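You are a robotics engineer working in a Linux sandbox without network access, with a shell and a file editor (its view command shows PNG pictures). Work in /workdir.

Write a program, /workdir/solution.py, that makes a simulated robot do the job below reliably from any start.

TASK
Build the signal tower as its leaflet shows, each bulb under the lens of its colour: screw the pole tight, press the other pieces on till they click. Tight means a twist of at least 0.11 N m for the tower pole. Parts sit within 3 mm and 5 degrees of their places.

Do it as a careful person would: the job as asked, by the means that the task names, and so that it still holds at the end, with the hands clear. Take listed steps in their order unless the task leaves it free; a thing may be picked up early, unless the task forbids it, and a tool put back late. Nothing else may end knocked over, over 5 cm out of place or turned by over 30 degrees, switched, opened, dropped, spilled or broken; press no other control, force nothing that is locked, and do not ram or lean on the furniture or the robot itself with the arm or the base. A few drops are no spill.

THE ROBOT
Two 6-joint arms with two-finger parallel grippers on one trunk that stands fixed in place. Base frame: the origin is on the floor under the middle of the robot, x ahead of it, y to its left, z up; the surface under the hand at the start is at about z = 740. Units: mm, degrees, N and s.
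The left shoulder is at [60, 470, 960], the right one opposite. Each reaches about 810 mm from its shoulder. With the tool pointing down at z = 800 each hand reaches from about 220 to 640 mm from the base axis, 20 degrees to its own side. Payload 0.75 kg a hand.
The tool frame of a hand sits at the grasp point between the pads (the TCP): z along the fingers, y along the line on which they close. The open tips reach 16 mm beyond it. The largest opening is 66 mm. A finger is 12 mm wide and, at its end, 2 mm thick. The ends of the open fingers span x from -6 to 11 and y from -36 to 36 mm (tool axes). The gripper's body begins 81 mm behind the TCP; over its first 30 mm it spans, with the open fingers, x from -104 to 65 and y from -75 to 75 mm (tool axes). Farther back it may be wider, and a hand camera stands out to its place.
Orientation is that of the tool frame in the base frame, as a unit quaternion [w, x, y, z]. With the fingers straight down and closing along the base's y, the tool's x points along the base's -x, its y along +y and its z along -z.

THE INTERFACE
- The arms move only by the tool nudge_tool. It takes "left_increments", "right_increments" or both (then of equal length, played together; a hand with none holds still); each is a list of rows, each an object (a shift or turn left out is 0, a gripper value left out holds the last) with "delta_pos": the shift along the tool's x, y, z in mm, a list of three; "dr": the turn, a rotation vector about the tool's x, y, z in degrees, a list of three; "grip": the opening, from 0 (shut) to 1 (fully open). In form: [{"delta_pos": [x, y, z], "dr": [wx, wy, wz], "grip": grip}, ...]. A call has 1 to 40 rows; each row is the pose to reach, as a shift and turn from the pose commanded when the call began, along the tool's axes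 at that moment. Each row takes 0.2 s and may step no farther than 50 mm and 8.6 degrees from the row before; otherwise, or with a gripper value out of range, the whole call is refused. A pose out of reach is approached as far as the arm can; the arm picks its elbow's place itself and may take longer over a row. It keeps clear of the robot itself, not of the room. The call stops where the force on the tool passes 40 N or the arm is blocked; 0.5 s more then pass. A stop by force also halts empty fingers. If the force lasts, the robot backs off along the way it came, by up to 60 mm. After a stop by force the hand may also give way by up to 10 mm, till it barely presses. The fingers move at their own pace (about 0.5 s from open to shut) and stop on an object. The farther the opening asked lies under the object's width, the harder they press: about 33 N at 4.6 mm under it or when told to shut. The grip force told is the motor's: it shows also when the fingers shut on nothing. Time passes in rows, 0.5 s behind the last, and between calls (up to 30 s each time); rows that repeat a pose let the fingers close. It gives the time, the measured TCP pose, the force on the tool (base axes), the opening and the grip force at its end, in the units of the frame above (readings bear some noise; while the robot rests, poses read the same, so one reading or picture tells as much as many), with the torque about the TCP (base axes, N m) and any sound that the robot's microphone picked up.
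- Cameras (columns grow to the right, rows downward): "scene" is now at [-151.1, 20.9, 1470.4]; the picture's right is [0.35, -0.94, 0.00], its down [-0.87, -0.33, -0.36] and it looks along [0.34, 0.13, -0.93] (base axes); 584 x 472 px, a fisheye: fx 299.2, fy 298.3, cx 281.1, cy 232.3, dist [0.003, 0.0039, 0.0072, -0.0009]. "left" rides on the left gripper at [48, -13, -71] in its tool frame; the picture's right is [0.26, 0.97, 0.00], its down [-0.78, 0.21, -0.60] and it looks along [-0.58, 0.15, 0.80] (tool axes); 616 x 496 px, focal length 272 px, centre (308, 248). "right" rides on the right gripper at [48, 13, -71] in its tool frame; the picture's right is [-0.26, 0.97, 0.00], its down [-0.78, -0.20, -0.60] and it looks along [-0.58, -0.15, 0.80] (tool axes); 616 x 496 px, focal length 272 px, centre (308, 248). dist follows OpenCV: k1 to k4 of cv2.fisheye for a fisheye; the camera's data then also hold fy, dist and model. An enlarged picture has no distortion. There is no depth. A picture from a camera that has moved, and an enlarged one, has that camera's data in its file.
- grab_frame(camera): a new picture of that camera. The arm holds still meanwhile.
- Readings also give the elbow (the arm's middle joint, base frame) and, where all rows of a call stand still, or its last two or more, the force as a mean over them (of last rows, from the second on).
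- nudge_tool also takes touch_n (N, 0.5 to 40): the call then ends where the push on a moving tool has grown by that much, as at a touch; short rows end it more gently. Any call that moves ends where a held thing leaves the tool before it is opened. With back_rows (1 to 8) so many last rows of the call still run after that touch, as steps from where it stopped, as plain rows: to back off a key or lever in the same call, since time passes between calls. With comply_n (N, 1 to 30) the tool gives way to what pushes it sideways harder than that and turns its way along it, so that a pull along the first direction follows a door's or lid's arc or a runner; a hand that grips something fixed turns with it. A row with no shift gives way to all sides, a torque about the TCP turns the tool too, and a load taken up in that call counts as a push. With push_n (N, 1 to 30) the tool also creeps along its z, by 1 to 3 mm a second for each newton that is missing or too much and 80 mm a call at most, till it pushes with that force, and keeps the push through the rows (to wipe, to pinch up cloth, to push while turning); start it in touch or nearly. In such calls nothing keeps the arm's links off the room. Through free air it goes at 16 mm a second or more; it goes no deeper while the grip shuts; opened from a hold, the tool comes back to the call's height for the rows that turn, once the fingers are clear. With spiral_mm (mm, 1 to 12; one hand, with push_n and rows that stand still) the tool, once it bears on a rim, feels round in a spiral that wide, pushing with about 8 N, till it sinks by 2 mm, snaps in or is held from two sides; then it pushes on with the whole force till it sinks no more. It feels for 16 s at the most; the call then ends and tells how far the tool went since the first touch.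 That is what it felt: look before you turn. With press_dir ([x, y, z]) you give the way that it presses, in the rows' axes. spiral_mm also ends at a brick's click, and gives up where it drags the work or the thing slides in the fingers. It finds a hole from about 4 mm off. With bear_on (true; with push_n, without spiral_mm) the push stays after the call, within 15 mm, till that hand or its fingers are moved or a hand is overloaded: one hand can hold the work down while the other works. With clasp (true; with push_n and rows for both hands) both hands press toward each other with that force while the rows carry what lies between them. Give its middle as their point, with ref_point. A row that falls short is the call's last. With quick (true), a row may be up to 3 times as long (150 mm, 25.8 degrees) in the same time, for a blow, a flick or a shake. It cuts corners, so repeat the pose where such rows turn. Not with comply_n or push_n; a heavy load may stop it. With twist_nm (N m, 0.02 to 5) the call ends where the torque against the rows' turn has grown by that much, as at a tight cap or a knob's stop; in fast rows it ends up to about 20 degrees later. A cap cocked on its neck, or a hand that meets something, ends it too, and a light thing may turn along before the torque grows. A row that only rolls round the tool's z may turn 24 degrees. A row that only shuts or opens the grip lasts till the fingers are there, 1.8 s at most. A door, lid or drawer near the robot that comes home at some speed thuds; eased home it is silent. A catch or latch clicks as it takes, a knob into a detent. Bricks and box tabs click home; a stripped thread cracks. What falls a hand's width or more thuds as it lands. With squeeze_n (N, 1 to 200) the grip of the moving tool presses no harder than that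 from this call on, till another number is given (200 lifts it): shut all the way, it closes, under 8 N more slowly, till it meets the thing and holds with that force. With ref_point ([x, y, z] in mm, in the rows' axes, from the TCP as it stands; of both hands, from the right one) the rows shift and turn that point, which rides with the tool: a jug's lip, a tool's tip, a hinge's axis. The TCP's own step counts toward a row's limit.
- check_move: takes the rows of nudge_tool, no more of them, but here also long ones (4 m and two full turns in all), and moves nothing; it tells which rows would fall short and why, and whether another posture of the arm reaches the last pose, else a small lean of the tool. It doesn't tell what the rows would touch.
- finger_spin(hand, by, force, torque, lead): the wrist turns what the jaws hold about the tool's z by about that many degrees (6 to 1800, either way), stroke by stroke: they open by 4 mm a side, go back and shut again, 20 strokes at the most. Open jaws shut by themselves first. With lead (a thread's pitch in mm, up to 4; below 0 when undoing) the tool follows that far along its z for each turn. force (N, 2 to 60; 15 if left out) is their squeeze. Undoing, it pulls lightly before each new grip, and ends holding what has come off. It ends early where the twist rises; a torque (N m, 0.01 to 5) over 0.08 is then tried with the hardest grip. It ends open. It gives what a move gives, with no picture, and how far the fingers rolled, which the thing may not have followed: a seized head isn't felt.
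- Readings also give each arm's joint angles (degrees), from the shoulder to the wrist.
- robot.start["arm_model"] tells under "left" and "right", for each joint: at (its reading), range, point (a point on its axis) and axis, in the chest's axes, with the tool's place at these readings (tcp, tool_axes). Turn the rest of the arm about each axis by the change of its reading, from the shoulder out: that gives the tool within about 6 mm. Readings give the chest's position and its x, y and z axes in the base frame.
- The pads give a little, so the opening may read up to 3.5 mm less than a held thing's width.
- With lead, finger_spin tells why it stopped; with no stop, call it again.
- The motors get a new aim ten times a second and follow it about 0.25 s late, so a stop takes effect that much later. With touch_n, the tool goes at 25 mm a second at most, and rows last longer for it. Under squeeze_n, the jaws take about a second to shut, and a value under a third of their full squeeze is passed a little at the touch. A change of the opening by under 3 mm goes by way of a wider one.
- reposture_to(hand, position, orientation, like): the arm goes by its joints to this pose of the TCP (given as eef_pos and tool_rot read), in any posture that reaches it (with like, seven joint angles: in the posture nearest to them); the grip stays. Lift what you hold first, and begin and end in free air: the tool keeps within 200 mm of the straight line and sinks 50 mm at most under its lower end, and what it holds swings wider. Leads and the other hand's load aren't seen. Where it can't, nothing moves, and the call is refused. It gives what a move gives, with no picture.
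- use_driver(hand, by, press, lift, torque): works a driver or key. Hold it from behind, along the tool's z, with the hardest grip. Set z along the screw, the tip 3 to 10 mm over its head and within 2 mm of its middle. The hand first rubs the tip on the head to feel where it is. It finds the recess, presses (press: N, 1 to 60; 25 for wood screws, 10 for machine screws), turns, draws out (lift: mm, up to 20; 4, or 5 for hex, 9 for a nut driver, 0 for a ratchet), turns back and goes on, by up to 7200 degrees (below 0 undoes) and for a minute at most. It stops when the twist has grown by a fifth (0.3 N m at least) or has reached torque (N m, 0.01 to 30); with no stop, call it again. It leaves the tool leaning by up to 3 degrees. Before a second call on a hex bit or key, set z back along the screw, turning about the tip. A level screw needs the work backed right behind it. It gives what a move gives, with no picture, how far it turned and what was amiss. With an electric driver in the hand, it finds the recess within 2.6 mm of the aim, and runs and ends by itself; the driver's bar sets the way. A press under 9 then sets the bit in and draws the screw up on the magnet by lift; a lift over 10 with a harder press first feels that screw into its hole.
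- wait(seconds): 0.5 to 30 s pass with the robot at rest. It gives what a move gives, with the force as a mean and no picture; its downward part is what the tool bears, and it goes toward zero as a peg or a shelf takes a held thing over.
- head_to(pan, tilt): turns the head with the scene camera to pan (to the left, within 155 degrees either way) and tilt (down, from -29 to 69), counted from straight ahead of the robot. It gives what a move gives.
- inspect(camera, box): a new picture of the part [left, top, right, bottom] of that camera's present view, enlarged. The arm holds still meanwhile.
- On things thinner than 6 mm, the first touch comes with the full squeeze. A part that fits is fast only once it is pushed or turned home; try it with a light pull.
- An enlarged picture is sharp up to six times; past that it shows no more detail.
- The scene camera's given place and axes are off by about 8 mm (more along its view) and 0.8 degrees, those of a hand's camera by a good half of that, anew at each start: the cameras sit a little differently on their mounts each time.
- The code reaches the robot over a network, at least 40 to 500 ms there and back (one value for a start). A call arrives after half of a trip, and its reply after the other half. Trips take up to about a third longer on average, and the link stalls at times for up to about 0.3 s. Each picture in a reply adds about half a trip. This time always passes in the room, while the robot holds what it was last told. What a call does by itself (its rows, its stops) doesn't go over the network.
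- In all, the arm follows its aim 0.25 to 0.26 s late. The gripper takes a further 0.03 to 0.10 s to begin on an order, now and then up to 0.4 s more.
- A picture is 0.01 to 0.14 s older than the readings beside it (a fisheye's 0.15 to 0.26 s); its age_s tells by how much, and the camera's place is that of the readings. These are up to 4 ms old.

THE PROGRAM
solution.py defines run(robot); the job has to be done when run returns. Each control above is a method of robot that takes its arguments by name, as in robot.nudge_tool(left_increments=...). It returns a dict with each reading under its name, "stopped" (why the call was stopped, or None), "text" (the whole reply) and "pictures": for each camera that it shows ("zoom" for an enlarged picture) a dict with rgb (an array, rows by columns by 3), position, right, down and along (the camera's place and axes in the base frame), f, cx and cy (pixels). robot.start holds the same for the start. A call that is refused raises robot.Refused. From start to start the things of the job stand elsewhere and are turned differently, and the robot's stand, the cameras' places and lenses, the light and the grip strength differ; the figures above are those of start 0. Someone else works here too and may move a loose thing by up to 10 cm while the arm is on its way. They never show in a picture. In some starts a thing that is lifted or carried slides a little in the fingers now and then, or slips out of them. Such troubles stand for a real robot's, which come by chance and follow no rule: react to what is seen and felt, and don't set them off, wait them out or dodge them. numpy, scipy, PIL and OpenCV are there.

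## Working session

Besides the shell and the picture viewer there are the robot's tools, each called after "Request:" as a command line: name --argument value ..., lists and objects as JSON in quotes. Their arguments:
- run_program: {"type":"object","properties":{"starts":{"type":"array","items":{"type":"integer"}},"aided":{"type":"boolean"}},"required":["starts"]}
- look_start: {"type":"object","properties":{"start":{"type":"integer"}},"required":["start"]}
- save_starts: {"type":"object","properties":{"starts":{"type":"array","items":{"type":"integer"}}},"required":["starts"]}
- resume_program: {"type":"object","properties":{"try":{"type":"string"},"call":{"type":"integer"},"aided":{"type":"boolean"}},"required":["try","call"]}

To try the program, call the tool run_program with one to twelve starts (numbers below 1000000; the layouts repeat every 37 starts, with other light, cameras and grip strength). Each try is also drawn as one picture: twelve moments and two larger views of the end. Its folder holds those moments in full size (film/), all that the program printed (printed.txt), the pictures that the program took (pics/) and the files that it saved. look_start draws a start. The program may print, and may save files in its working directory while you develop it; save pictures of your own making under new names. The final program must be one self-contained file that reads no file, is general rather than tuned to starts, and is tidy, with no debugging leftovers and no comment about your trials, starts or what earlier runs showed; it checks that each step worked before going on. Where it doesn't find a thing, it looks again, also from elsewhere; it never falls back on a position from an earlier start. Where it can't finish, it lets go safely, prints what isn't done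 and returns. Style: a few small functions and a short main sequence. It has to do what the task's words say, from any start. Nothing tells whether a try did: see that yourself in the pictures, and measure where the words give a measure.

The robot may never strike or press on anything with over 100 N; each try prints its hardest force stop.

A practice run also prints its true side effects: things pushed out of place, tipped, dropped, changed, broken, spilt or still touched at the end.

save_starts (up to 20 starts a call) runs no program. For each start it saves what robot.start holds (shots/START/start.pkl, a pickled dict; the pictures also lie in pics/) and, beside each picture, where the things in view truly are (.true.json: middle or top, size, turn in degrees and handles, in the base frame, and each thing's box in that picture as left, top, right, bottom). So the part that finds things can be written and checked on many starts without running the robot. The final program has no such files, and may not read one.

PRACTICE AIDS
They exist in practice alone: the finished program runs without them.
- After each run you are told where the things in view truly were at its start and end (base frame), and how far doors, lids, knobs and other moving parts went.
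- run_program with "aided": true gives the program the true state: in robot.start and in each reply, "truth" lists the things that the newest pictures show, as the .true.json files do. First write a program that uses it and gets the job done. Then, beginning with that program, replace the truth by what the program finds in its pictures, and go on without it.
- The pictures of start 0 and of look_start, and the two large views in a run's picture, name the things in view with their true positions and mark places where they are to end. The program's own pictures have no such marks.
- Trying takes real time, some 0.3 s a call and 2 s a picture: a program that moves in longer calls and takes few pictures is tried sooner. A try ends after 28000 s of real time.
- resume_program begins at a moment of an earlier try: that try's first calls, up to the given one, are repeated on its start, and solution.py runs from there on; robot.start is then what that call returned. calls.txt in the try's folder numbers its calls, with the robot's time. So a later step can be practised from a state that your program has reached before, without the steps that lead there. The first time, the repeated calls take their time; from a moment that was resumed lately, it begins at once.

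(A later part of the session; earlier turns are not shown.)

```bash
cd /workdir && cat dev/vis0.py
```

```text
def unit(v):
    return v / np.linalg.norm(v, axis=-1, keepdims=True)

class View:
    def __init__(self, pic, mount=None, opening=None):
        self.rgb, self.eye = pic['rgb'], np.array(pic['position'], float)
        self.axes = Rot.from_matrix(np.column_stack([pic['right'], pic['down'], pic['along']])).as_matrix()
        if mount is not None: self.eye, self.axes = mount
        self.hulls = finger_hulls(opening) if opening is not None else []
        self.bodies = []
        self.f, self.centre = pic['f'], np.array([pic['cx'], pic['cy']])
        smooth = cv2.GaussianBlur(self.rgb.astype(np.float32), (0, 0), 0.9)
        level = np.sqrt(cv2.GaussianBlur(smooth.mean(2), (0, 0), 3) / 100 + 0.1)[..., None]
        self.gx = cv2.Sobel(smooth, -1, 1, 0) / (8 * level)
        self.gy = cv2.Sobel(smooth, -1, 0, 1) / (8 * level)
    def pixels(self, P):
        d = (P - self.eye) @ self.axes
        return self.centre + self.f * d[..., :2] / np.maximum(d[..., 2:], 1.0)
    def inside(self, uv, rim=3):
        return np.all((uv > rim) & (uv < np.array(self.rgb.shape[1::-1]) - 1 - rim), axis=-1)
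    def hidden(self, P):
        out = np.zeros(len(P), bool)
        for planes in self.hulls:
            start, rate = planes[:, :3] @ self.eye + planes[:, 3] - 0.6, (P - self.eye) @ planes[:, :3].T
            t = -start / np.where(np.abs(rate) < 1e-9, 1e-9, rate)
            out |= np.where(rate < 0, t, 0).max(1) < np.where(rate >= 0, t, 1).min(1).clip(max=1)
        for shape, base, axis in self.bodies:
            out |= blocked(shape, base, axis, P, self.eye)
        return out
    def normals(self, P, T):
        uv = self.pixels(P); t = unit(self.pixels(P + 0.05 * T) - uv + 1e-12)
        return uv, np.stack([-t[:, 1], t[:, 0]], 1)
    def strength(self, uv, n, steps):
        at = (uv[:, None] + n[:, None] * steps[None, :, None]).astype(np.float32)
        gx, gy = (cv2.remap(g, at, None, cv2.INTER_LINEAR) for g in (self.gx, self.gy))
        nx, ny = n[:, 0, None, None], n[:, 1, None, None]
        across = np.linalg.norm(gx * nx + gy * ny, axis=2); along = np.linalg.norm(gy * nx - gx * ny, axis=2)
        return np.maximum(across - along, 0)
    def edges(self, uv, n, reach):
        """offset of the best edge across each point, and its strength"""
        steps = np.arange(-np.ceil(2.5 * reach + 1), np.ceil(2.5 * reach + 1) + 0.1, 0.5)
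        g = self.strength(uv, n, steps)
        a, b, c = g[:, :-2], g[:, 1:-1], g[:, 2:]
        worth = np.where((b >= a) & (b > c), b / (b + 4), 0)
        k = np.argmax(worth * np.exp(-0.5 * (steps[1:-1] / reach) ** 2), axis=1); i = np.arange(len(uv))
        a, b, c = a[i, k], b[i, k], c[i, k]
        return steps[1:-1][k] + 0.25 * np.clip((a - c) / np.minimum(a - 2 * b + c, -1e-6), -1, 1), worth[i, k]

def across(axis, towards):
    u = towards - axis * (towards @ axis); u = unit(u + 1e-9)
    return u, np.cross(axis, u)

def blocked(shape, base, axis, P, eye):
    """which points lie hidden behind this body"""
    ray = P[:, None] + unit(eye - P)[:, None] * np.geomspace(0.7, 330, 60)[None, :, None] - base
    z = ray @ axis; r = np.sqrt(np.maximum((ray ** 2).sum(2) - z ** 2, 0))
    prof = np.array(shape['profile'], float)
    solid = (z > prof[0, 1] + 0.1) & (z < prof[-1, 1] - 0.1) & (r < np.interp(z + 0.0, prof[:, 1], prof[:, 0]) - 0.12) & (r > shape.get('bore', -1) + 0.1)
    return solid.any(1)

def outline(shape, base, axis, eye, step=1.5):
    u, v = across(axis, eye - base); h, rho = (eye - base) @ axis, (eye - base) @ u
    P, T = [], []
    for r, z in shape['rings']:
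        t = np.linspace(0, 2 * np.pi, int(max(8, 2 * np.pi * r / step)), endpoint=False)[:, None]
        P.append(base + z * axis + r * (np.cos(t) * u + np.sin(t) * v)); T.append(np.cos(t) * v - np.sin(t) * u)
    prof = shape['profile']
    for (r0, z0), (r1, z1) in zip(prof, prof[1:]):
        if z1 - z0 < 1.5: continue
        c = (r0 + (r1 - r0) / (z1 - z0) * (h - z0)) / rho
        if abs(c) >= 1: continue
        n = int(max(1, (z1 - z0) / step)); s = ((np.arange(n) + 0.5) / n)[:, None]
        for side in (1, -1):
            out = c * u + side * np.sqrt(1 - c * c) * v; d = (z1 - z0) * axis + (r1 - r0) * out
            P.append(base + z0 * axis + r0 * out + s * d); T.append(np.tile(unit(d), (n, 1)))
    P, T = np.vstack(P), np.vstack(T)
    keep = ~blocked(shape, base, axis, P, eye)
    return P[keep], T[keep]

def fit(view, shape, base, axis, shift_sd=10, tilt_sd=4, reaches=(4, 3, 2, 1.5, 1, 1, 1), step=1.5, prior=None):
    base0, axis0 = prior or (base, axis)
    mid = shape['profile'][-1][1] / 2
    for reach in reaches:
        P, T = outline(shape, base, axis, view.eye, step)
        uv, n = view.normals(P, T); ok = view.inside(uv) & ~view.hidden(P); P, uv, n = P[ok], uv[ok], n[ok]
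        d, w = view.edges(uv, n, reach)
        u, v = across(axis, view.eye - base); arm = P - (base + mid * axis)
        moves = [np.broadcast_to(e, P.shape) for e in np.eye(3)] + [np.cross(e, arm) * np.radians(1) for e in (u, v)]
        J = np.stack([((view.pixels(P + 0.01 * m) - uv) * n).sum(1) / 0.01 for m in moves], 1)
        off = np.degrees(np.cross(axis, axis0))
        pull = np.r_[base0 + mid * axis0 - base - mid * axis, off @ u, off @ v]
        stiff = np.diag(1 / np.r_[[shift_sd] * 3, [tilt_sd] * 2] ** 2)
        x = np.zeros(5)
        for _ in range(4):
            ww = 0.15 * w / (1 + ((d - J @ x) / (0.7 * reach)) ** 2) ** 2 / reach ** 2
            H = J.T @ (J * ww[:, None]) + stiff
            x = np.linalg.solve(H, J.T @ (ww * d) + stiff @ pull)
        centre = base + mid * axis + x[:3]
        axis = rotvec(np.radians(x[3] * u + x[4] * v)) @ axis; base = centre - mid * axis
    return base, axis, np.mean(w * np.exp(-0.5 * (d / 1.0) ** 2)), np.sqrt(np.diag(np.linalg.inv(H)))

def draw(view, items, scale=1, gamma=0.7):
    im = (255 * (view.rgb[..., ::-1] / 255.) ** gamma).astype(np.uint8)
    im = cv2.resize(im, None, fx=scale, fy=scale, interpolation=cv2.INTER_CUBIC)
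    for P, col in items:
        for u, v in (view.pixels(P) + 0.5) * scale - 0.5:
            if abs(u) < 5000 and abs(v) < 5000: cv2.circle(im, (int(u * 16), int(v * 16)), 10, col, -1, cv2.LINE_AA, 4)
    return im

from scipy.spatial import ConvexHull
TIP_NEAR, TIP_FAR = np.array([9.75, 0.35, 16.6]), np.array([-0.2, 0, 15.6])
BACK_NEAR, BACK_FAR = np.array([15.4, 16, -15]), np.array([-17, 4.65, -30])
FINGER = [np.array([TIP_NEAR, TIP_FAR, [9.75, 2, 16], [0, 2, 16], [20, 29, -41], [20, 5.8, -41], [-28, 7.7, -60], [-28, 30, -60], [20, 7.7, -60]]),
          np.array([[x, y, z] for y in (6, 36) for x, z in ((20, -41), (29, -44), (32, -52), (30, -62), (0, -62))])]
def finger_hulls(opening):
    return [ConvexHull((pts + [0, opening / 2, 0]) * [1, side, 1]).equations for side in (1, -1) for pts in FINGER]
def finger_edges(opening):
    P, T = [], []
    for side in (1, -1):
        for a, b, n in ((TIP_NEAR, BACK_NEAR, 24), (TIP_NEAR, TIP_FAR, 8), (TIP_FAR, BACK_FAR, 30)):
            P.append((a + np.linspace(0.12, 0.9, n)[:, None] * (b - a) + [0, opening / 2, 0]) * [1, side, 1])
            T.append(np.tile(unit(b - a) * [1, side, 1], (n, 1)))
    return np.vstack(P), np.vstack(T)
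def nominal_mount(h):
    s = 1 if h == 'right' else -1
    al = unit(np.array([-.577, -.153*s, .802])); ri = np.array([-.256*s, .967, 0]); ri = unit(ri - al*(ri @ al))
    return np.array([48, 12.8*s, -71.]), np.column_stack([ri, np.cross(al, ri), al])
def calibrate(shots, mount):
    eye, axes = mount
    views = [(View(pic, mount), *finger_edges(w)) for pic, w in shots]
    G = np.stack(np.meshgrid(*[np.arange(-12, 12.1, 1.5)] * 3), -1).reshape(-1, 3); sc = 0
    for V, P, T in views:
        n = V.normals(P, T)[1]; gray = cv2.GaussianBlur(V.rgb.astype(np.float32).mean(2), (0, 0), 3)
        q = V.pixels(P[None] - G[:, None])
        a, b = (cv2.remap(gray, (q + s * n).astype(np.float32), None, 1, borderMode=cv2.BORDER_REPLICATE) for s in (4, -4))
        sc = sc + np.minimum(np.abs(a - b), 60).mean(1)
    eye = eye + G[sc.argmax()]; turn = np.zeros(3)
    for reach in (6, 4, 3, 2, 1.5, 1, 1):
        J, D, W = [], [], []
        for V, P, T in views:
            V.eye, V.axes = eye, rotvec(np.radians(turn)) @ axes
            uv, n = V.normals(P, T); d, w = V.edges(uv, n, reach)
            moves = [-np.broadcast_to(e, P.shape) for e in np.eye(3)] + [-np.cross(e, P - eye) * np.radians(1) for e in np.eye(3)]
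            J.append(np.stack([((V.pixels(P + 0.01 * m) - uv) * n).sum(1) / 0.01 for m in moves], 1)); D.append(d); W.append(w ** 3)
        J, D, W = np.vstack(J), np.concatenate(D), np.concatenate(W); x = np.zeros(6)
        stiff = np.diag([0, 0, 0, 5, 5, 5.])
        for _ in range(4):
            ww = W / (1 + ((D - J @ x) / reach) ** 2) / reach ** 2
            x = np.linalg.solve(J.T @ (J * ww[:, None]) + stiff, J.T @ (ww * D) - stiff @ np.r_[0, 0, 0, turn])
        eye, turn = eye + x[:3], turn + x[3:]
    return (eye, rotvec(np.radians(turn)) @ axes), np.mean(np.abs(D) < 0.8)

def edge_maps(view):
    if not hasattr(view, 'maps'):
        view.maps = []
        for a in np.arange(8) * np.pi / 8:
            c, s = np.cos(a), np.sin(a)
            g = np.linalg.norm(view.gx * c + view.gy * s, axis=2) - np.linalg.norm(view.gy * c - view.gx * s, axis=2)
            g = np.maximum(g, 0).astype(np.float32); g = cv2.dilate(g / (g + 4), np.ones((3, 3)))
            view.maps.append(cv2.GaussianBlur(g, (0, 0), 1.2)[::2, ::2])
    return view.maps

def locate(view, shape, base, axis, spread=30, deep=15, tries=4, tilt_sd=3):
    maps = edge_maps(view); found = []
    mid = base + axis * shape['profile'][-1][1] / 2; ray = unit(mid - view.eye); depth = (mid - view.eye) @ view.axes[:, 2]
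    k = int(spread * view.f / depth / 2) + 1; H, W = maps[0].shape
    pad = [np.pad(m, 2 * k, constant_values=0.1) for m in maps]
    for dz in np.linspace(-deep, deep, 2 * int(np.ceil(deep / (0.05 * depth))) + 1):
        b = base + dz * ray; P, T = outline(shape, b, axis, view.eye, 2.0); keep = ~view.hidden(P); uv, n = view.normals(P[keep], T[keep])
        bins = np.round(np.arctan2(n[:, 1], n[:, 0]) * 8 / np.pi).astype(int) % 8
        total = np.zeros((2 * k + 1, 2 * k + 1), np.float32)
        for (u, v), o in zip(np.round(uv / 2).astype(int), bins):
            if -k <= u < W + k and -k <= v < H + k: total += pad[o][v + k:v + 3 * k + 1, u + k:u + 3 * k + 1]
        total /= len(uv)
        for v, u in np.argwhere(total == cv2.dilate(total, np.ones((5, 5)))):
            found.append((total[v, u], b + view.axes[:, :2] @ [u - k, v - k] * 2 * (depth + dz) / view.f))
    found.sort(key=lambda f: -f[0]); picked = []
    for sc, b in found:
        if len(picked) < tries and all(np.linalg.norm(b - o) > 3 for o in picked): picked.append(b)
    return max((fit(view, shape, b, axis, 10, tilt_sd) for b in picked), key=lambda r: r[2])

def stack(h, base=25):
    return dict(profile=[(base, 0), (25, 25 - base), (25, h), (21, h + .01), (21, h + 4.5), (20.2, h + 5.5), (3.4, h + 5.51), (3.4, h + 13)][(base == 25):], rings=[(base, 0), (25, h), (20.2, h + 5.5), (3, h + 13)])
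SHAPES = dict(
    foot=dict(profile=[(50, 0), (50, 13), (49, 14), (13, 14.01), (13, 24), (5.5, 24.01), (5.5, 36)], rings=[(50, 0), (49.6, 13.6), (5, 36)]),
    collar=dict(profile=[(28, 0), (28, 10), (23.5, 15)], rings=[(28, 0), (28, 10), (23.5, 15), (16, 15)], bore=16),
    pole=dict(profile=[(12.5, 0), (12.5, 63.3), (11.8, 64)], rings=[(12.5, 0), (12.2, 63.7), (6.5, 64)]),
    housing=dict(profile=[(20.5, 0), (25, 8), (25, 37.5), (21, 37.51), (21, 42), (20.2, 43), (3.4, 43.01), (3.4, 51)], rings=[(20.5, 0), (25, 37.5), (20.2, 43), (3, 51)]), lens=stack(42),
    buzzer=dict(profile=[(25, 0), (25, 26.5), (21, 26.51), (21, 32)], rings=[(25, 0), (25, 26.5), (20.6, 31.8)]),
    cover=dict(profile=[(25, 0), (25, 11), (18, 14), (1, 16)], rings=[(25, 0), (25, 11)]),
    bulb=dict(profile=[(9, 0), (9, 10), (8.4, 10.01), (8.4, 23), (7, 26), (3, 28)], rings=[(9, 0), (9, 10), (8.2, 23.5)]))
```

```bash
cd /workdir && cat dev/act1.py; cat dev/m0.py | cut -c1-300
```

```text
PAD = np.array([1.0, 0, 4.0])
HG = dict(lens=27, housing=24, buzzer=19, bulb=19, pole=48, collar=15, cover=15, foot=29)
def align(a, b):
    c = np.cross(a, b); s = np.linalg.norm(c)
    return rotvec(c / max(s, 1e-9) * np.arctan2(s, a @ b))
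def deg(R): return Rot.from_matrix(R).as_rotvec(degrees=True)
class Hand(Arm):
    def __init__(s, robot, h):
        super().__init__(robot, h); s.chain = Chain(robot, h) if 'arm_model' in robot.start else None
        s.E = np.eye(3); s.mount = None; s.sgn = 1 if h == 'left' else -1
    def calib(s):
        pic = s.robot.grab_frame(camera=s.h)['pictures'][s.h]
        s.mount, q = calibrate([(pic, s.w)], nominal_mount(s.h)); print(s.h, 'mount', round(q, 2), s.mount[0].round(1))
    def rows(s, poses, grip=None, **kw):
        start = s.cp, s.cR
        r = super().rows(poses, grip, **kw)
        if 'reach' in r['text']:
            s.show('RESYNC'); s.cp, s.cR = s.p.copy(), s.R.copy()
        LOG.append(dict(tag='move', h=s.h, p=s.p, R=s.R, q=s.q, cp=s.cp, cR=s.cR, f=s.f, tq=s.tq, kw=kw, stopped=r['stopped'], text=r['text'], start=start, poses=poses))
        return r
    def call(s, name, **kw):
        r = getattr(s.robot, name)(**kw); s.take(r); s.cp, s.cR = s.p.copy(), s.R.copy(); return r
    def repost(s, p, R):
        q = Rot.from_matrix(R).as_quat()
        s.call('reposture_to', hand=s.h, position=[float(v) for v in p], orientation=[float(v) for v in q[[3, 0, 1, 2]]]); s.cp, s.cR = np.array(p, float), R; s.show('repost')
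    def unload(s):
        for _ in range(4):
            if s.f[2] < 3: break
            s.to(s.cp + UP * (s.f[2] + 1) * 1.3, step=6)
        s.cp, s.cR = s.p.copy(), s.R.copy()
    def pose(s, p, lean, roll=0):
        return tool_R(heading(s.h, p), lean) @ rotvec([0, 0, np.radians(roll)])
    def swing(s, p, R, **kw):
        a, b = s.cp - SH[s.h], np.array(p, float) - SH[s.h]
        ha, hb = np.arctan2(a[1], a[0]), np.arctan2(b[1], b[0])
        a, b = rotvec(-ha * UP) @ a, rotvec(-hb * UP) @ b
        Ra, Rb = rotvec(-ha * UP) @ s.cR, rotvec(-hb * UP) @ R; w = Rot.from_matrix(Rb @ Ra.T).as_rotvec()
        n = int(max(1, np.ceil((np.linalg.norm(b - a) + abs(hb - ha) * max(a[0], b[0])) / 40), np.ceil(np.degrees(np.linalg.norm(w) + abs(hb - ha)) / 8)))
        poses = []
        for t in np.arange(1, n + 1) / n:
            Z = rotvec((ha + t * (hb - ha)) * UP); poses.append((SH[s.h] + Z @ (a + t * (b - a)), Z @ rotvec(w * t) @ Ra))
        return s.rows(poses, **kw)
    def travel(s, p, R, high, **kw):
        def eased(p, R):
            axis = np.cross(unit((p - SH[s.h]) * [1, 1, 0]), UP)
            while np.linalg.norm(p - 199.7 * R[:, 2] - SH[s.h]) > 588: R = rotvec(np.radians(1) * axis) @ R
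            return p, R
        if s.cp[2] < high - 5: s.to(*eased(np.r_[s.cp[:2], high], s.cR))
        s.swing(*eased(np.r_[p[:2], max(high, p[2])], R), **kw)
        if p[2] < high: s.to(p, R)
    def look(s, tag, box=None):
        pic, truth = snap(s.robot, s.h, tag, [s], box); LOG[-1]['mount'] = s.mount; s.truth = truth
        return View(pic, s.mount, s.w)
    def step(s, p, R=None, **kw):
        """shift the command by what is missing"""
        R = s.R if R is None else R
        return s.to(s.cp + p - s.p, R @ s.R.T @ s.cR, **kw)
    def settle(s, p, R, tol=1.0, n=5):
        for _ in range(n):
            s.step(p, R)
            if np.linalg.norm((p - s.p) * [1, 1, 0.5]) < tol: break
    def gaze(s, tag, target, dist=200, elev=25, k=60):
        R = s.pose(target, 54 - elev); d = R @ s.mount[1][:, 2]
        p = target - d * dist - R @ s.mount[0]
        if np.linalg.norm(p - s.cp) > 3: s.swing(p, R)
        u, v = View({'rgb': np.zeros((9, 9, 3), np.uint8), 'position': [0, 0, 0], 'right': [1, 0, 0], 'down': [0, 1, 0], 'along': [0, 0, 1], 'f': 272.4, 'cx': 308, 'cy': 248}, s.mount).pixels(s.R.T @ (target - s.p))
        return s.look(tag, [u - k * 1.24, v - k, u + k * 1.24, v + k])
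def tr(A, *names):
    return ' '.join('%s %s tilt %s yaw %s|' % (n.split()[-1], t['foot_top_z'] and (t['centre'][:2] + t['foot_top_z']), t['tilt'], t['yaw']) for n in names for t in [A.truth.get(n)] if t)
def pick(A, name, xy, lean, squeeze=None, high=900, roll=0, lift=60):
    rise = lift
    kind = name.split()[-1]; S = SHAPES[kind]; base = np.r_[xy[:2], 740.]
    Rg = A.pose(base, lean, roll)
    A.travel(base + UP * (HG[kind] + 60) - Rg @ PAD, Rg, high, grip=1)
    b, a = A.R.T @ (base - A.p), A.R.T @ UP
    for k, lift in enumerate((30, 8, 0)):
        V = A.look(f'{name} pick{k}')
        b, a, sc, sd = locate(V, S, b, a, *((30, 15) if k == 0 else (6, 6)))
        E = align(A.R @ a, UP); bw = A.p + E @ A.R @ b
        A.settle(bw + UP * (HG[kind] + lift) - Rg @ PAD, E.T @ Rg, tol=1.5, n=(1, 2, 3)[k])
        b, a = (E @ A.R).T @ (bw - A.p), (E @ A.R).T @ UP
        print(name, k, 'score', round(sc, 2), 'E', deg(E).round(1), 'base', bw.round(1), 'pad off', (b + a * HG[kind] - PAD).round(1))
    A.E = E; A.Rg = Rg
    A.to(A.cp, grip=0, hold=4, **({'squeeze_n': squeeze} if squeeze else {})); A.show('shut')
    if not rise: return
    A.to(A.cp + UP * rise)
    V = A.look(f'{name} held'); b2, a2, sc, sd = locate(V, S, b, a, 5, 5)
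    print('held', sc.round(2), (b2 - b).round(1), np.degrees(np.cross(a, a2)).round(1), tr(A, name))
    A.held = (b2, a2)
def hover(A, name, base, rise, gaps, high=900, under='foot'):
    """bring the held part over the axis of the part standing at base; rise: height of its seat above base"""
    S = SHAPES[name.split()[-1]]; hb, ha = A.held
    Rg = rotvec(np.radians(heading(A.h, base)) * UP) @ rotvec(-np.radians(heading(A.h, A.cp)) * UP) @ A.E @ A.R
    Rg = align(Rg @ ha, UP) @ Rg; E = A.E
    A.travel(base + UP * (rise + gaps[0]) - Rg @ hb, E.T @ Rg, high)
    b, a = (E @ A.R).T @ (base - A.p), (E @ A.R).T @ UP
    for k, gap_ in enumerate(gaps[1:] + [None]):
        V = A.look(f'{name} hover{k}')
        hb, ha, hsc, hsd = fit(V, S, hb, ha, 1, 1, reaches=(2, 1.5, 1, 1))
        V.bodies = [(S, hb, ha)]
        b, a, sc, sd = locate(V, SHAPES[under], b, a, *((25, 15) if k == 0 else (6, 6)))
        E = align(A.R @ a, UP); bw = A.p + E @ A.R @ b
        print(name, 'hover', k, 'sc', hsc.round(2), sc.round(2), 'sd', sd.round(2), 'E', deg(E).round(1), 'base', bw.round(1), 'off', (E @ A.R @ (hb - b) - UP * rise).round(1), 'tilt', deg(align(UP, E @ A.R @ ha)).round(1), tr(A, name, 'tower foot'))
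        if gap_ is None: break
        Rg = align(Rg @ ha, UP) @ Rg
        A.settle(bw + UP * (rise + gap_) - Rg @ hb, E.T @ Rg, tol=1.0, n=1 if k == 0 else 3)
        b, a = (E @ A.R).T @ (bw - A.p), (E @ A.R).T @ UP
    A.E, A.held = E, (hb, ha)
    return bw

KP = np.array([43, 265, 227, 78, 37, 10.4])
def bend(A, force):
    J = A.chain.fk(A.q[K6])[2]
    return J @ np.degrees(J[:3].T @ force * 180 / np.pi / 1000 / KP)
def lean_on(A, drop, f0, f1, rate=3, hold=1, **kw):
    p, R = A.cp, A.cR; n = int(np.ceil(abs(drop) / rate)); poses = [(p - UP * drop * (i + 1) / n, R) for i in range(n)]; p = p - UP * drop
    d = bend(A, -UP * (f1 - f0)); n = int(np.ceil(abs(f1 - f0) / (3 if f1 > f0 else 8)))
    poses += [(p + d[:3] * t, rotvec(np.radians(d[3:] * t)) @ R) for t in np.arange(1, n + 1) / n]
    return A.rows(poses + poses[-1:] * hold, **kw)
def relax(A, **kw):
    A.to(A.p + UP * 4, A.R, step=12, turn=2, **kw)
def offset(p, R, d): return p + d[:3], rotvec(np.radians(d[3:])) @ R
def rollz(a): return rotvec([0, 0, np.radians(a)])
def pile(*items):
    prof, rings = [], []
    items = [it for k, it in enumerate(items) if it[0] != 'bulb' or k == len(items) - 1]
    for k, (kind, z) in enumerate(items):
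        top = items[k + 1][1] if k + 1 < len(items) else 1e9
        S = SHAPES[kind]; r0 = S['profile'][0][0]
        part = [(r, h + z) for r, h in S['profile'] if h + z < top - 0.01 or top > 1e8]
        if top < 1e8: part.append((np.interp(top - z - 0.02, *np.array(S['profile']).T[::-1]), top - 0.01))
        prof = [q for q in prof if q[1] < z] + part
        rings += [(r, h + z) for r, h in S['rings'] if h + z < top - 0.5 or (top < 1e8 and items[k + 1][0] == 'bulb' and r > 10)]
    return dict(profile=prof, rings=rings)
def park(A):
    p = np.array([300, 330 * A.sgn, 1060]); A.travel(p, A.pose(p, 10), max(A.cp[2], 1000), grip=1)
MOUNT0 = {'right': (np.array([41.377, 16.045, -72.401]), np.array([[-0.255493, -0.7767, -0.575727], [0.96681, -0.206216, -0.150844], [-0.001563, -0.595158, 0.803607]])), 'left': (np.array([52.019, -12.85, -72.792]), np.array([[0.259864, -0.772712, -0.579126], [0.965642, 0.206413, 0.157889], [-0.0024
ARM0 = {'arm_model': {'left': {'at': [43.67, 20.78, 0.0, 82.02, 0.04, 77.89, 43.55], 'range': [[-175.0, 175.0], [-104.0, 70.0], [0.0, 0.0], [2.0, 178.0], [-175.0, 175.0], [-105.0, 126.0], [-175.0, 175.0]], 'point': [[60.0, 470.0, -48.0], [60.0, 470.0, 0.0], [60.0, 470.0, 0.0], [177.3, 358.1, 259.3],
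```

```bash
cd /workdir && cat dev/e7.py; echo ------; cat dev/e8.py; echo -----; cat dev/tags.py dev/mont.py dev/base.py; python3 dev/tags.py runs/018_start0 | head -100
```

```text
def run(robot):
    L, R = Hand(robot, 'left'), Hand(robot, 'right')
    for A in (L, R): A.mount = MOUNT0[A.h]; A.chain = Chain(type('X', (), {'start': ARM0}), A.h)
    T = {k: np.array(v) for k, v in {'green bulb': [308, -198], 'green lens': [299, 83], 'amber bulb': [359, 260], 'amber lens': [279, -32], 'red bulb': [381, 139], 'red lens': [289, -313], 'tower buzzer': [433, -333], 'top cover': [296, 224]}.items()}
    try:
        p = np.array([260, -200, 950.]); R.repost(p, R.pose(p, 10)); park(R); park(L)
        site = np.array([391, -14, 740.])
        def side(B, tag, z, *names):
            B.gaze(tag, site + UP * z, 250, 30 if z < 200 else 18, 50); print(tag, tr(B, *names))
        def sight(A, shape, z, lean):
            A.travel(site + UP * (z + 40), A.pose(site, lean), 740 + z + 60, grip=1)
            b, a, sc, sd = locate(A.look('sight'), SHAPES[shape], A.R.T @ (site - A.p), A.R.T @ UP, 15, 10)
            E = align(A.R @ a, UP); seen = A.p + E @ A.R @ b; print('sight', sc.round(2), sd.round(1), seen.round(1), deg(E).round(1), tr(A, 'tower foot')); return seen
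        stack_ = [('foot', 0), ('pole', 24), ('housing', 74)]
        def put(A, B, name, lean, seat, depth):
            SHAPES['tower'] = pile(*stack_); top = SHAPES['tower']['profile'][-1][1]
            seen = sight(A, 'tower', top, lean)
            pick(A, name, T[name], lean, high=740 + top + 60)
            hover(A, name, seen, seat + depth, [top - seat - depth + 20, 12, 3], under='tower', high=740 + top + 70)
            side(B, 'over', seat, name); A.show('over')
            r = lean_on(A, 3 + depth, 0, 3); A.show('p3'); side(B, 'p3', seat, name)
            for f0, f1 in ((3, 7), (7, 12), (12, 18), (18, 26)):
                if 'heard' in r['text']: break
                r = lean_on(A, 0, f0, f1); A.show(f'p{f1}'); side(B, f'p{f1}', seat, name)
            relax(A); A.to(A.cp, grip=1, hold=2); A.show('open'); A.to(A.cp + UP * 50); park(A); side(B, 'done', seat, name, 'foot collar', 'tower foot'); park(B)
            stack_.append((name.split()[-1], seat)); dump()
        put(R, L, 'green bulb', 10, 117, 8)
        put(L, R, 'green lens', 14, 111.5, 5.5)
        put(L, R, 'amber bulb', 12, 159, 8)
        put(R, L, 'amber lens', 15, 153.5, 5.5)
        put(L, R, 'red bulb', 18, 201, 8)
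        put(R, L, 'red lens', 8, 195.5, 5.5)
        put(R, L, 'tower buzzer', 15, 237.5, 5.5)
    finally:
        dump()
------
def park(A):
    p = np.array([300, 330 * A.sgn, 1060]); A.travel(p, A.pose(p, 10), max(A.cp[2], 1000), grip=1)
def sight(A, site, lean, tag='foot'):
    A.travel(site + UP * 75, A.pose(site, lean), 900, grip=1)
    b, a, sc, sd = locate(A.look(tag), SHAPES['foot'], A.R.T @ (site - A.p), A.R.T @ UP)
    E = align(A.R @ a, UP); seen = A.p + E @ A.R @ b; print('foot', sc.round(2), seen.round(1), deg(E).round(1), tr(A, 'tower foot')); return seen, E
def run(robot):
    L, R = Hand(robot, 'left'), Hand(robot, 'right')
    T = {t['name']: np.array(t['centre']) for t in robot.start['truth']}
    try:
        robot.head_to(pan=0, tilt=55)
        for A in (L, R): park(A); A.calib()
        site = np.array([395, -5, 740.])
        pick(R, 'tower foot', T['tower foot'], 0, lift=0)
        goal = np.r_[site[:2], R.p[2]]; Rg = R.E.T @ R.pose(site, 0); R.to(R.cp + UP * 15)
        R.to(R.cp + goal - R.p, Rg, step=8); R.show('dragged')
        for k in range(3):
            if np.linalg.norm((goal - R.p)[:2]) < 8: break
            R.to(R.cp + (goal - R.p) * [1, 1, 0], step=8); R.show('dragged')
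        relax(R); R.show('relaxed'); R.to(R.cp, grip=1, hold=2); R.show('open')
        seen, E = sight(R, site, 0); site = np.r_[R.truth['tower foot']['centre'][:2], 740]
        side = lambda tag, z, *names: (L.gaze(tag, site + UP * z, 300, 30, 45), print(tag, tr(L, *names, 'tower foot')))
        pick(R, 'foot collar', T['foot collar'], 0)
        hover(R, 'foot collar', seen, 14, [45, 28, 14])
        lean_on(R, 14, 0, 10); R.show('p10'); side('collar', 25, 'foot collar')
        lean_on(R, 0, 10, 22); R.show('p22'); side('collar', 25, 'foot collar')
        relax(R); R.show('relaxed'); R.to(R.cp, grip=1, hold=2); R.show('open'); R.to(R.cp + UP * 80); side('collar done', 25, 'foot collar')
        pick(R, 'tower pole', T['tower pole'], 0)
        seen = hover(R, 'tower pole', seen, 36, [45, 20, 4])
        lean_on(R, 9, 0, 4); R.show('p4'); side('pole', 35, 'tower pole')
        relax(R)
        p = np.array([300, 170, 930]); L.swing(p, L.pose(p, 20))
        side = lambda tag, z, *names: (L.gaze(tag, site + UP * z, 360, 30, 40), print(tag, tr(L, *names, 'tower foot')))
        def roll(by, step=24, **kw):
            n = int(np.ceil(abs(by) / step))
            return R.rows([(R.cp, R.cR @ rotvec([0, 0, np.radians(by * (i + 1) / n)])) for i in range(n)], **kw)
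        for k in range(9):
            r = roll(135 - R.q[6], 15, twist_nm=0.1); R.show('turned')
            side('turned', 35, 'tower pole', 'foot collar')
            if r['stopped']: break
            R.to(np.r_[R.p[:2], R.cp[2]], grip=0.65, hold=1)
            roll(-135 - R.q[6])
            R.to(R.cp, grip=0, hold=3); R.show('shut')
    finally:
        dump()
-----
import pickle,cv2,sys,re
sys.path.insert(0,'/workdir/dev'); from mont import mont
L=[e for e in pickle.load(open(sys.argv[1]+'/log.pkl','rb')) if 'pic' in e]
if len(sys.argv)==2: print([(i,e['tag']) for i,e in enumerate(L)]); sys.exit()
ims=[]
for i in map(int,sys.argv[4:]):
    e=L[i]; im=(255*(e['pic']['rgb'][::-1,::-1,::-1]/255.)**.6).astype('uint8').copy(); cv2.putText(im,f"{i} {e['tag']}",(4,24),0,.8,(0,255,255),2); ims.append(im)
mont(ims,int(sys.argv[2]),'/workdir/pics/a.png',int(sys.argv[3]))
import sys,cv2,glob,numpy as np
def mont(ims,cols,out,size=None):
    H=size or max(i.shape[0] for i in ims); W=size or max(i.shape[1] for i in ims)
    if size:
        ims=[cv2.resize(i,None,fx=size/max(i.shape[:2]),fy=size/max(i.shape[:2]),interpolation=cv2.INTER_AREA) for i in ims]
        H=max(i.shape[0] for i in ims); W=max(i.shape[1] for i in ims)
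    rows=(len(ims)+cols-1)//cols
    M=np.zeros((rows*H,cols*W,3),np.uint8)
    for k,i in enumerate(ims):
        M[k//cols*H:k//cols*H+i.shape[0],k%cols*W:k%cols*W+i.shape[1]]=i
    cv2.imwrite(out,M)
if __name__=='__main__':
    fs=sys.argv[3:]
    ims=[]
    for f in fs:
        im=cv2.imread(f); cv2.putText(im,f.split('/')[-1][:-4],(4,18),0,0.6,(0,255,255),2); ims.append(im)
    mont(ims,int(sys.argv[1]),'/workdir/pics/a.png',int(sys.argv[2]) or None)
import numpy as np, cv2, pickle, json
from scipy.spatial.transform import Rotation as Rot

def quat_to_R(q):
    return Rot.from_quat([q[1], q[2], q[3], q[0]]).as_matrix()
DOWN = np.diag([-1.0, 1.0, -1.0])
def project(cam, P):
    d = np.atleast_2d(P) - cam['position']
    x, y, z = d @ cam['right'], d @ cam['down'], d @ cam['along']
    if cam.get('model') == 'fisheye':
        r = np.hypot(x, y); th = np.arctan2(r, z); k = cam['dist']
        td = th * (1 + k[0]*th**2 + k[1]*th**4 + k[2]*th**6 + k[3]*th**8)
        s = td / np.maximum(r, 1e-9)
        return np.stack([cam['cx'] + cam['f']*x*s, cam['cy'] + cam['fy']*y*s], -1)
    return np.stack([cam['cx'] + cam['f']*x/z, cam['cy'] + cam['f']*y/z], -1)
[(0, 'sight'), (1, 'green bulb pick0'), (2, 'green bulb pick1'), (3, 'green bulb pick2'), (4, 'green bulb held'), (5, 'green bulb hover0'), (6, 'green bulb hover1'), (7, 'green bulb hover2'), (8, 'over'), (9, 'p3'), (10, 'p7'), (11, 'p12'), (12, 'p18'), (13, 'done'), (14, 'sight'), (15, 'green lens pick0'), (16, 'green lens pick1'), (17, 'green lens pick2'), (18, 'green lens held'), (19, 'green lens hover0'), (20, 'green lens hover1'), (21, 'green lens hover2'), (22, 'over'), (23, 'p3'), (24, 'p7'), (25, 'p12'), (26, 'done'), (27, 'sight'), (28, 'amber bulb pick0'), (29, 'amber bulb pick1'), (30, 'amber bulb pick2'), (31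, 'amber bulb held'), (32, 'amber bulb hover0'), (33, 'amber bulb hover1'), (34, 'amber bulb hover2'), (35, 'over'), (36, 'p3'), (37, 'done'), (38, 'sight'), (39, 'amber lens pick0'), (40, 'amber lens pick1'), (41, 'amber lens pick2'), (42, 'amber lens held'), (43, 'amber lens hover0'), (44, 'amber lens hover1'), (45, 'amber lens hover2'), (46, 'over'), (47, 'p3'), (48, 'done'), (49, 'sight'), (50, 'red bulb pick0'), (51, 'red bulb pick1'), (52, 'red bulb pick2'), (53, 'red bulb held'), (54, 'red bulb hover0'), (55, 'red bulb hover1'), (56, 'red bulb hover2'), (57, 'over'), (58, 'p3'), (59, 'p7'), (60, 'p12'), (61, 'p18'), (62, 'p26'), (63, 'done'), (64, 'sight'), (65, 'red lens pick0'), (66, 'red lens pick1'), (67, 'red lens pick2'), (68, 'red lens held'), (69, 'red lens hover0'), (70, 'red lens hover1'), (71, 'red lens hover2'), (72, 'over'), (73, 'p3'), (74, 'done'), (75, 'sight'), (76, 'tower buzzer pick0'), (77, 'tower buzzer pick1'), (78, 'tower buzzer pick2'), (79, 'tower buzzer held'), (80, 'tower buzzer hover0'), (81, 'tower buzzer hover1'), (82, 'tower buzzer hover2'), (83, 'over'), (84, 'p3'), (85, 'done')]
```

View /workdir/start0/pics/000_scene.png

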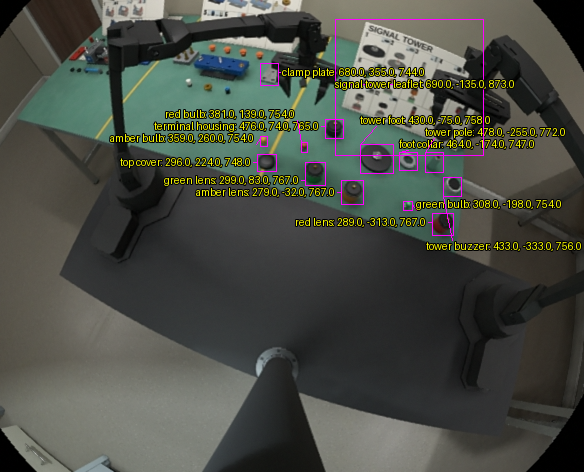

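```bash
cd /workdir && for r in 005 006 011 014 016; do echo $r; python3 dev/tags.py runs/${r}_start0 | cut -c1-1500; done
```

```text
005
[(0, 'lean0'), (1, 'lean25'), (2, 'lean45'), (3, 'lean45'), (4, 'scene'), (5, 'gripper'), (6, 'scene')]
006
[(0, 'all'), (1, 'tower foot'), (2, 'foot collar'), (3, 'tower pole'), (4, 'terminal housing'), (5, 'green bulb'), (6, 'amber lens'), (7, 'tower buzzer'), (8, 'top cover'), (9, 'tower foot'), (10, 'tower foot'), (11, 'tower foot zoom'), (12, 'foot collar'), (13, 'foot collar'), (14, 'foot collar zoom'), (15, 'tower pole'), (16, 'tower pole'), (17, 'tower pole zoom'), (18, 'tower buzzer'), (19, 'tower buzzer'), (20, 'tower buzzer zoom'), (21, 'red lens'), (22, 'red lens'), (23, 'red lens zoom'), (24, 'green bulb'), (25, 'green bulb'), (26, 'green bulb zoom'), (27, 'terminal housing'), (28, 'terminal housing'), (29, 'terminal housing zoom'), (30, 'top cover'), (31, 'top cover'), (32, 'top cover zoom'), (33, 'amber bulb'), (34, 'amber bulb'), (35, 'amber bulb zoom'), (36, 'green lens'), (37, 'green lens'), (38, 'green lens zoom')]
011
[(0, 'foot'), (1, 'foot collar pick0'), (2, 'foot collar pick1'), (3, 'foot collar pick2'), (4, 'foot collar held'), (5, 'foot collar hover0'), (6, 'foot collar hover1'), (7, 'foot collar hover2'), (8, 'collar over'), (9, 'collar spiral'), (10, 'collar push'), (11, 'collar done'), (12, 'tower pole pick0'), (13, 'tower pole pick1'), (14, 'tower pole pick2'), (15, 'tower pole held'), (16, 'tower pole hover0'), (17, 'tower pole hover1'), (18, 'tower pole hover2'), (19, 'pole over'), (20, 'pole spiral'), (21, 'pole spin'), (22, 'pole spin'), (23, 'pole spin')]
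014
[(0, 'tower foot pick0'), (1, 'tower foot pick1'), (2, 'tower foot pick2'), (3, 'foot'), (4, 'foot collar pick0'), (5, 'foot collar pick1'), (6, 'foot collar pick2'), (7, 'foot collar held'), (8, 'foot collar hover0'), (9, 'foot collar hover1'), (10, 'foot collar hover2'), (11, 'collar'), (12, 'collar'), (13, 'collar done'), (14, 'tower pole pick0'), (15, 'tower pole pick1'), (16, 'tower pole pick2'), (17, 'tower pole held'), (18, 'tower pole hover0'), (19, 'tower pole hover1'), (20, 'tower pole hover2'), (21, 'pole'), (22, 'turned'), (23, 'turned'), (24, 'turned'), (25, 'turned'), (26, 'turned'), (27, 'turned'), (28, 'turned')]
016
[(0, 'sight'), (1, 'terminal housing pick0'), (2, 'terminal housing pick1'), (3, 'terminal housing pick2'), (4, 'terminal housing held'), (5, 'terminal housing hover0'), (6, 'terminal housing hover1'), (7, 'terminal housing hover2'), (8, 'over'), (9, 'p3'), (10, 'p8'), (11, 'p14'), (12, 'p20'), (13, 'p26'), (14, 'done')]
```

```bash
cd /workdir && python3 dev/tags.py runs/006_start0 3 520 11 14 17 20 23 26 29 32 35
```

```text
(no output)
```

View /workdir/pics/a.png

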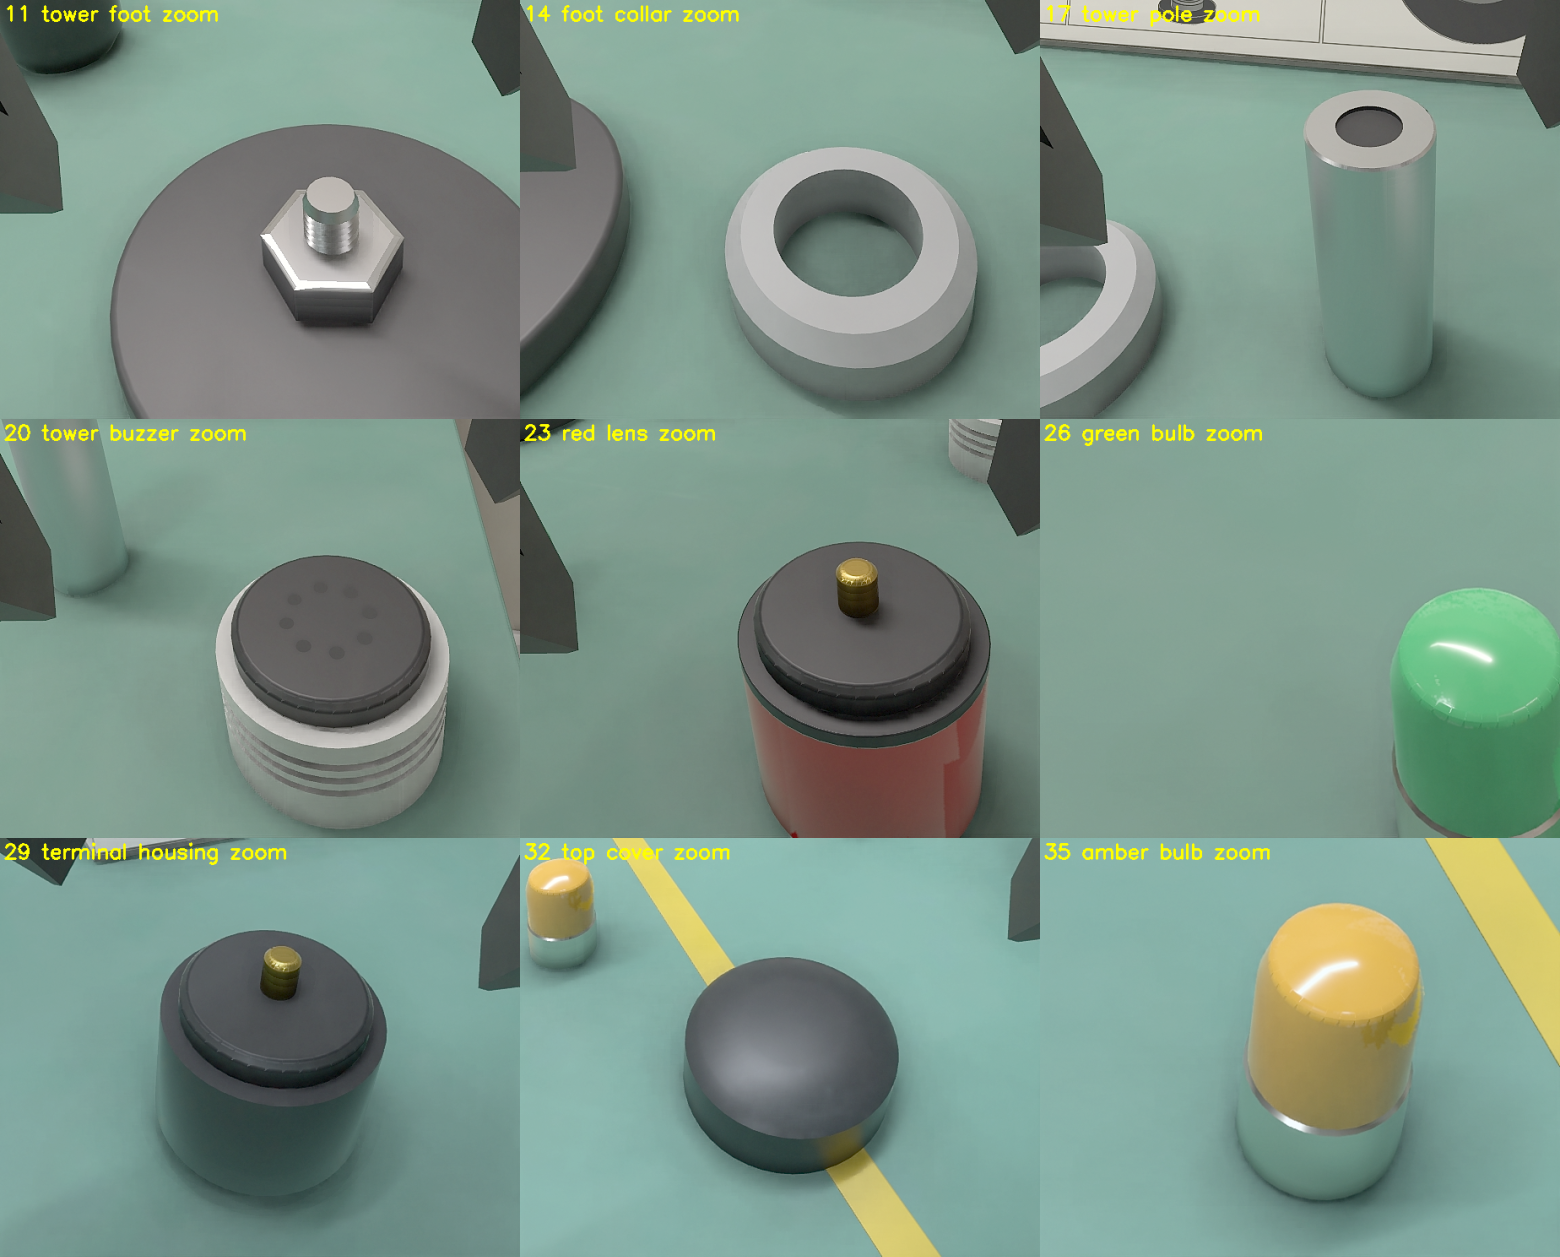

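```bash
cd /workdir && python3 - <<'E'
import pickle,numpy as np
np.set_printoptions(suppress=True,linewidth=220,precision=2)
s=pickle.load(open('shots/0/start.pkl','rb'))
for k,v in s['arm_model']['left'].items(): print(k,v)
T=pickle.load(open('shots/0/T.pkl','rb')); print(T['signal tower leaflet']); print(T['green bulb']); print(list(T))
parts=['tower foot','foot collar','tower pole','terminal housing','green bulb','amber bulb','red bulb','green lens','amber lens','red lens','tower buzzer','top cover']
for n in range(37):
    s=pickle.load(open(f'shots/{n}/start.pkl','rb')); T=pickle.load(open(f'shots/{n}/T.pkl','rb'))
    l=T['signal tower leaflet']; c=np.array(l['centre']); 
    P={k:np.array(T[k]['centre'][:2]) for k in parts if k in T}
    near=sorted((round(c[0]-p[0]),round(p[1]-c[1])) for k,p in P.items() if abs(p[1]-c[1])<290)[:2]
    others=[(k,T[k]['centre'][:2]) for k in T if k not in parts and 'leaflet' not in k]
    dm=min([(np.linalg.norm(np.array(o[1])-p).round(),o[0]) for o in others for p in P.values()] or [(0,'')])
    print(n,len(P),s['chest position'],'leaf',c[:2],l['yaw'],'foot',P['tower foot'],near,dm)
E
```

```text
at [43.67, 20.78, 0.0, 82.02, 0.04, 77.89, 43.55]
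range [[-175.0, 175.0], [-104.0, 70.0], [0.0, 0.0], [2.0, 178.0], [-175.0, 175.0], [-105.0, 126.0], [-175.0, 175.0]]
point [[60.0, 470.0, -48.0], [60.0, 470.0, 0.0], [60.0, 470.0, 0.0], [177.3, 358.1, 259.3], [318.4, 223.4, 215.0], [388.9, 156.1, 192.9], [387.9, 156.9, 88.1]]
axis [[0.0, 0.0, -1.0], [0.6905, 0.7234, 0.0], [0.0, 0.0, 0.0], [0.6905, 0.7234, 0.0], [-0.7054, 0.6733, 0.2215], [0.6904, 0.7235, -0.0007], [0.0092, -0.0078, 0.9999]]
slides [False, False, False, False, False, False, False]
tcp [387.1, 157.6, -6.8]
tool_axes [[-1.0, 0.0011, 0.0084], [0.0012, 1.0, 0.0078], [-0.0084, 0.0078, -0.9999]]
{'name': 'signal tower leaflet', 'centre': [690.0, -135.0, 873.0], 'size': [420.0, 193.0, 265.0], 'yaw': -91.0, 'tilt': 0, 'foot_top_z': [740.0, 1005.0], 'box': [0, 263, 214, 496]}
{'name': 'green bulb', 'centre': [308.0, -198.0, 754.0], 'size': [18.0, 18.0, 28.0], 'yaw': -117.0, 'tilt': 0, 'foot_top_z': [740.0, 768.0]}
['foot collar', 'tower pole', 'terminal housing', 'green bulb', 'green lens', 'amber bulb', 'amber lens', 'red bulb', 'red lens', 'tower buzzer', 'top cover', 'tower foot', 'clamp plate', 'signal tower leaflet']
0 12 [-0.1, -0.2, 960.1] leaf [ 690. -135.] -91.0 foot [430. -75.] [(212, -120), (214, 209)] (np.float64(335.0), 'clamp plate')Traceback (most recent call last):
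  File "<stdin>", line 9, in <module>
KeyError: 'signal tower leaflet'
```

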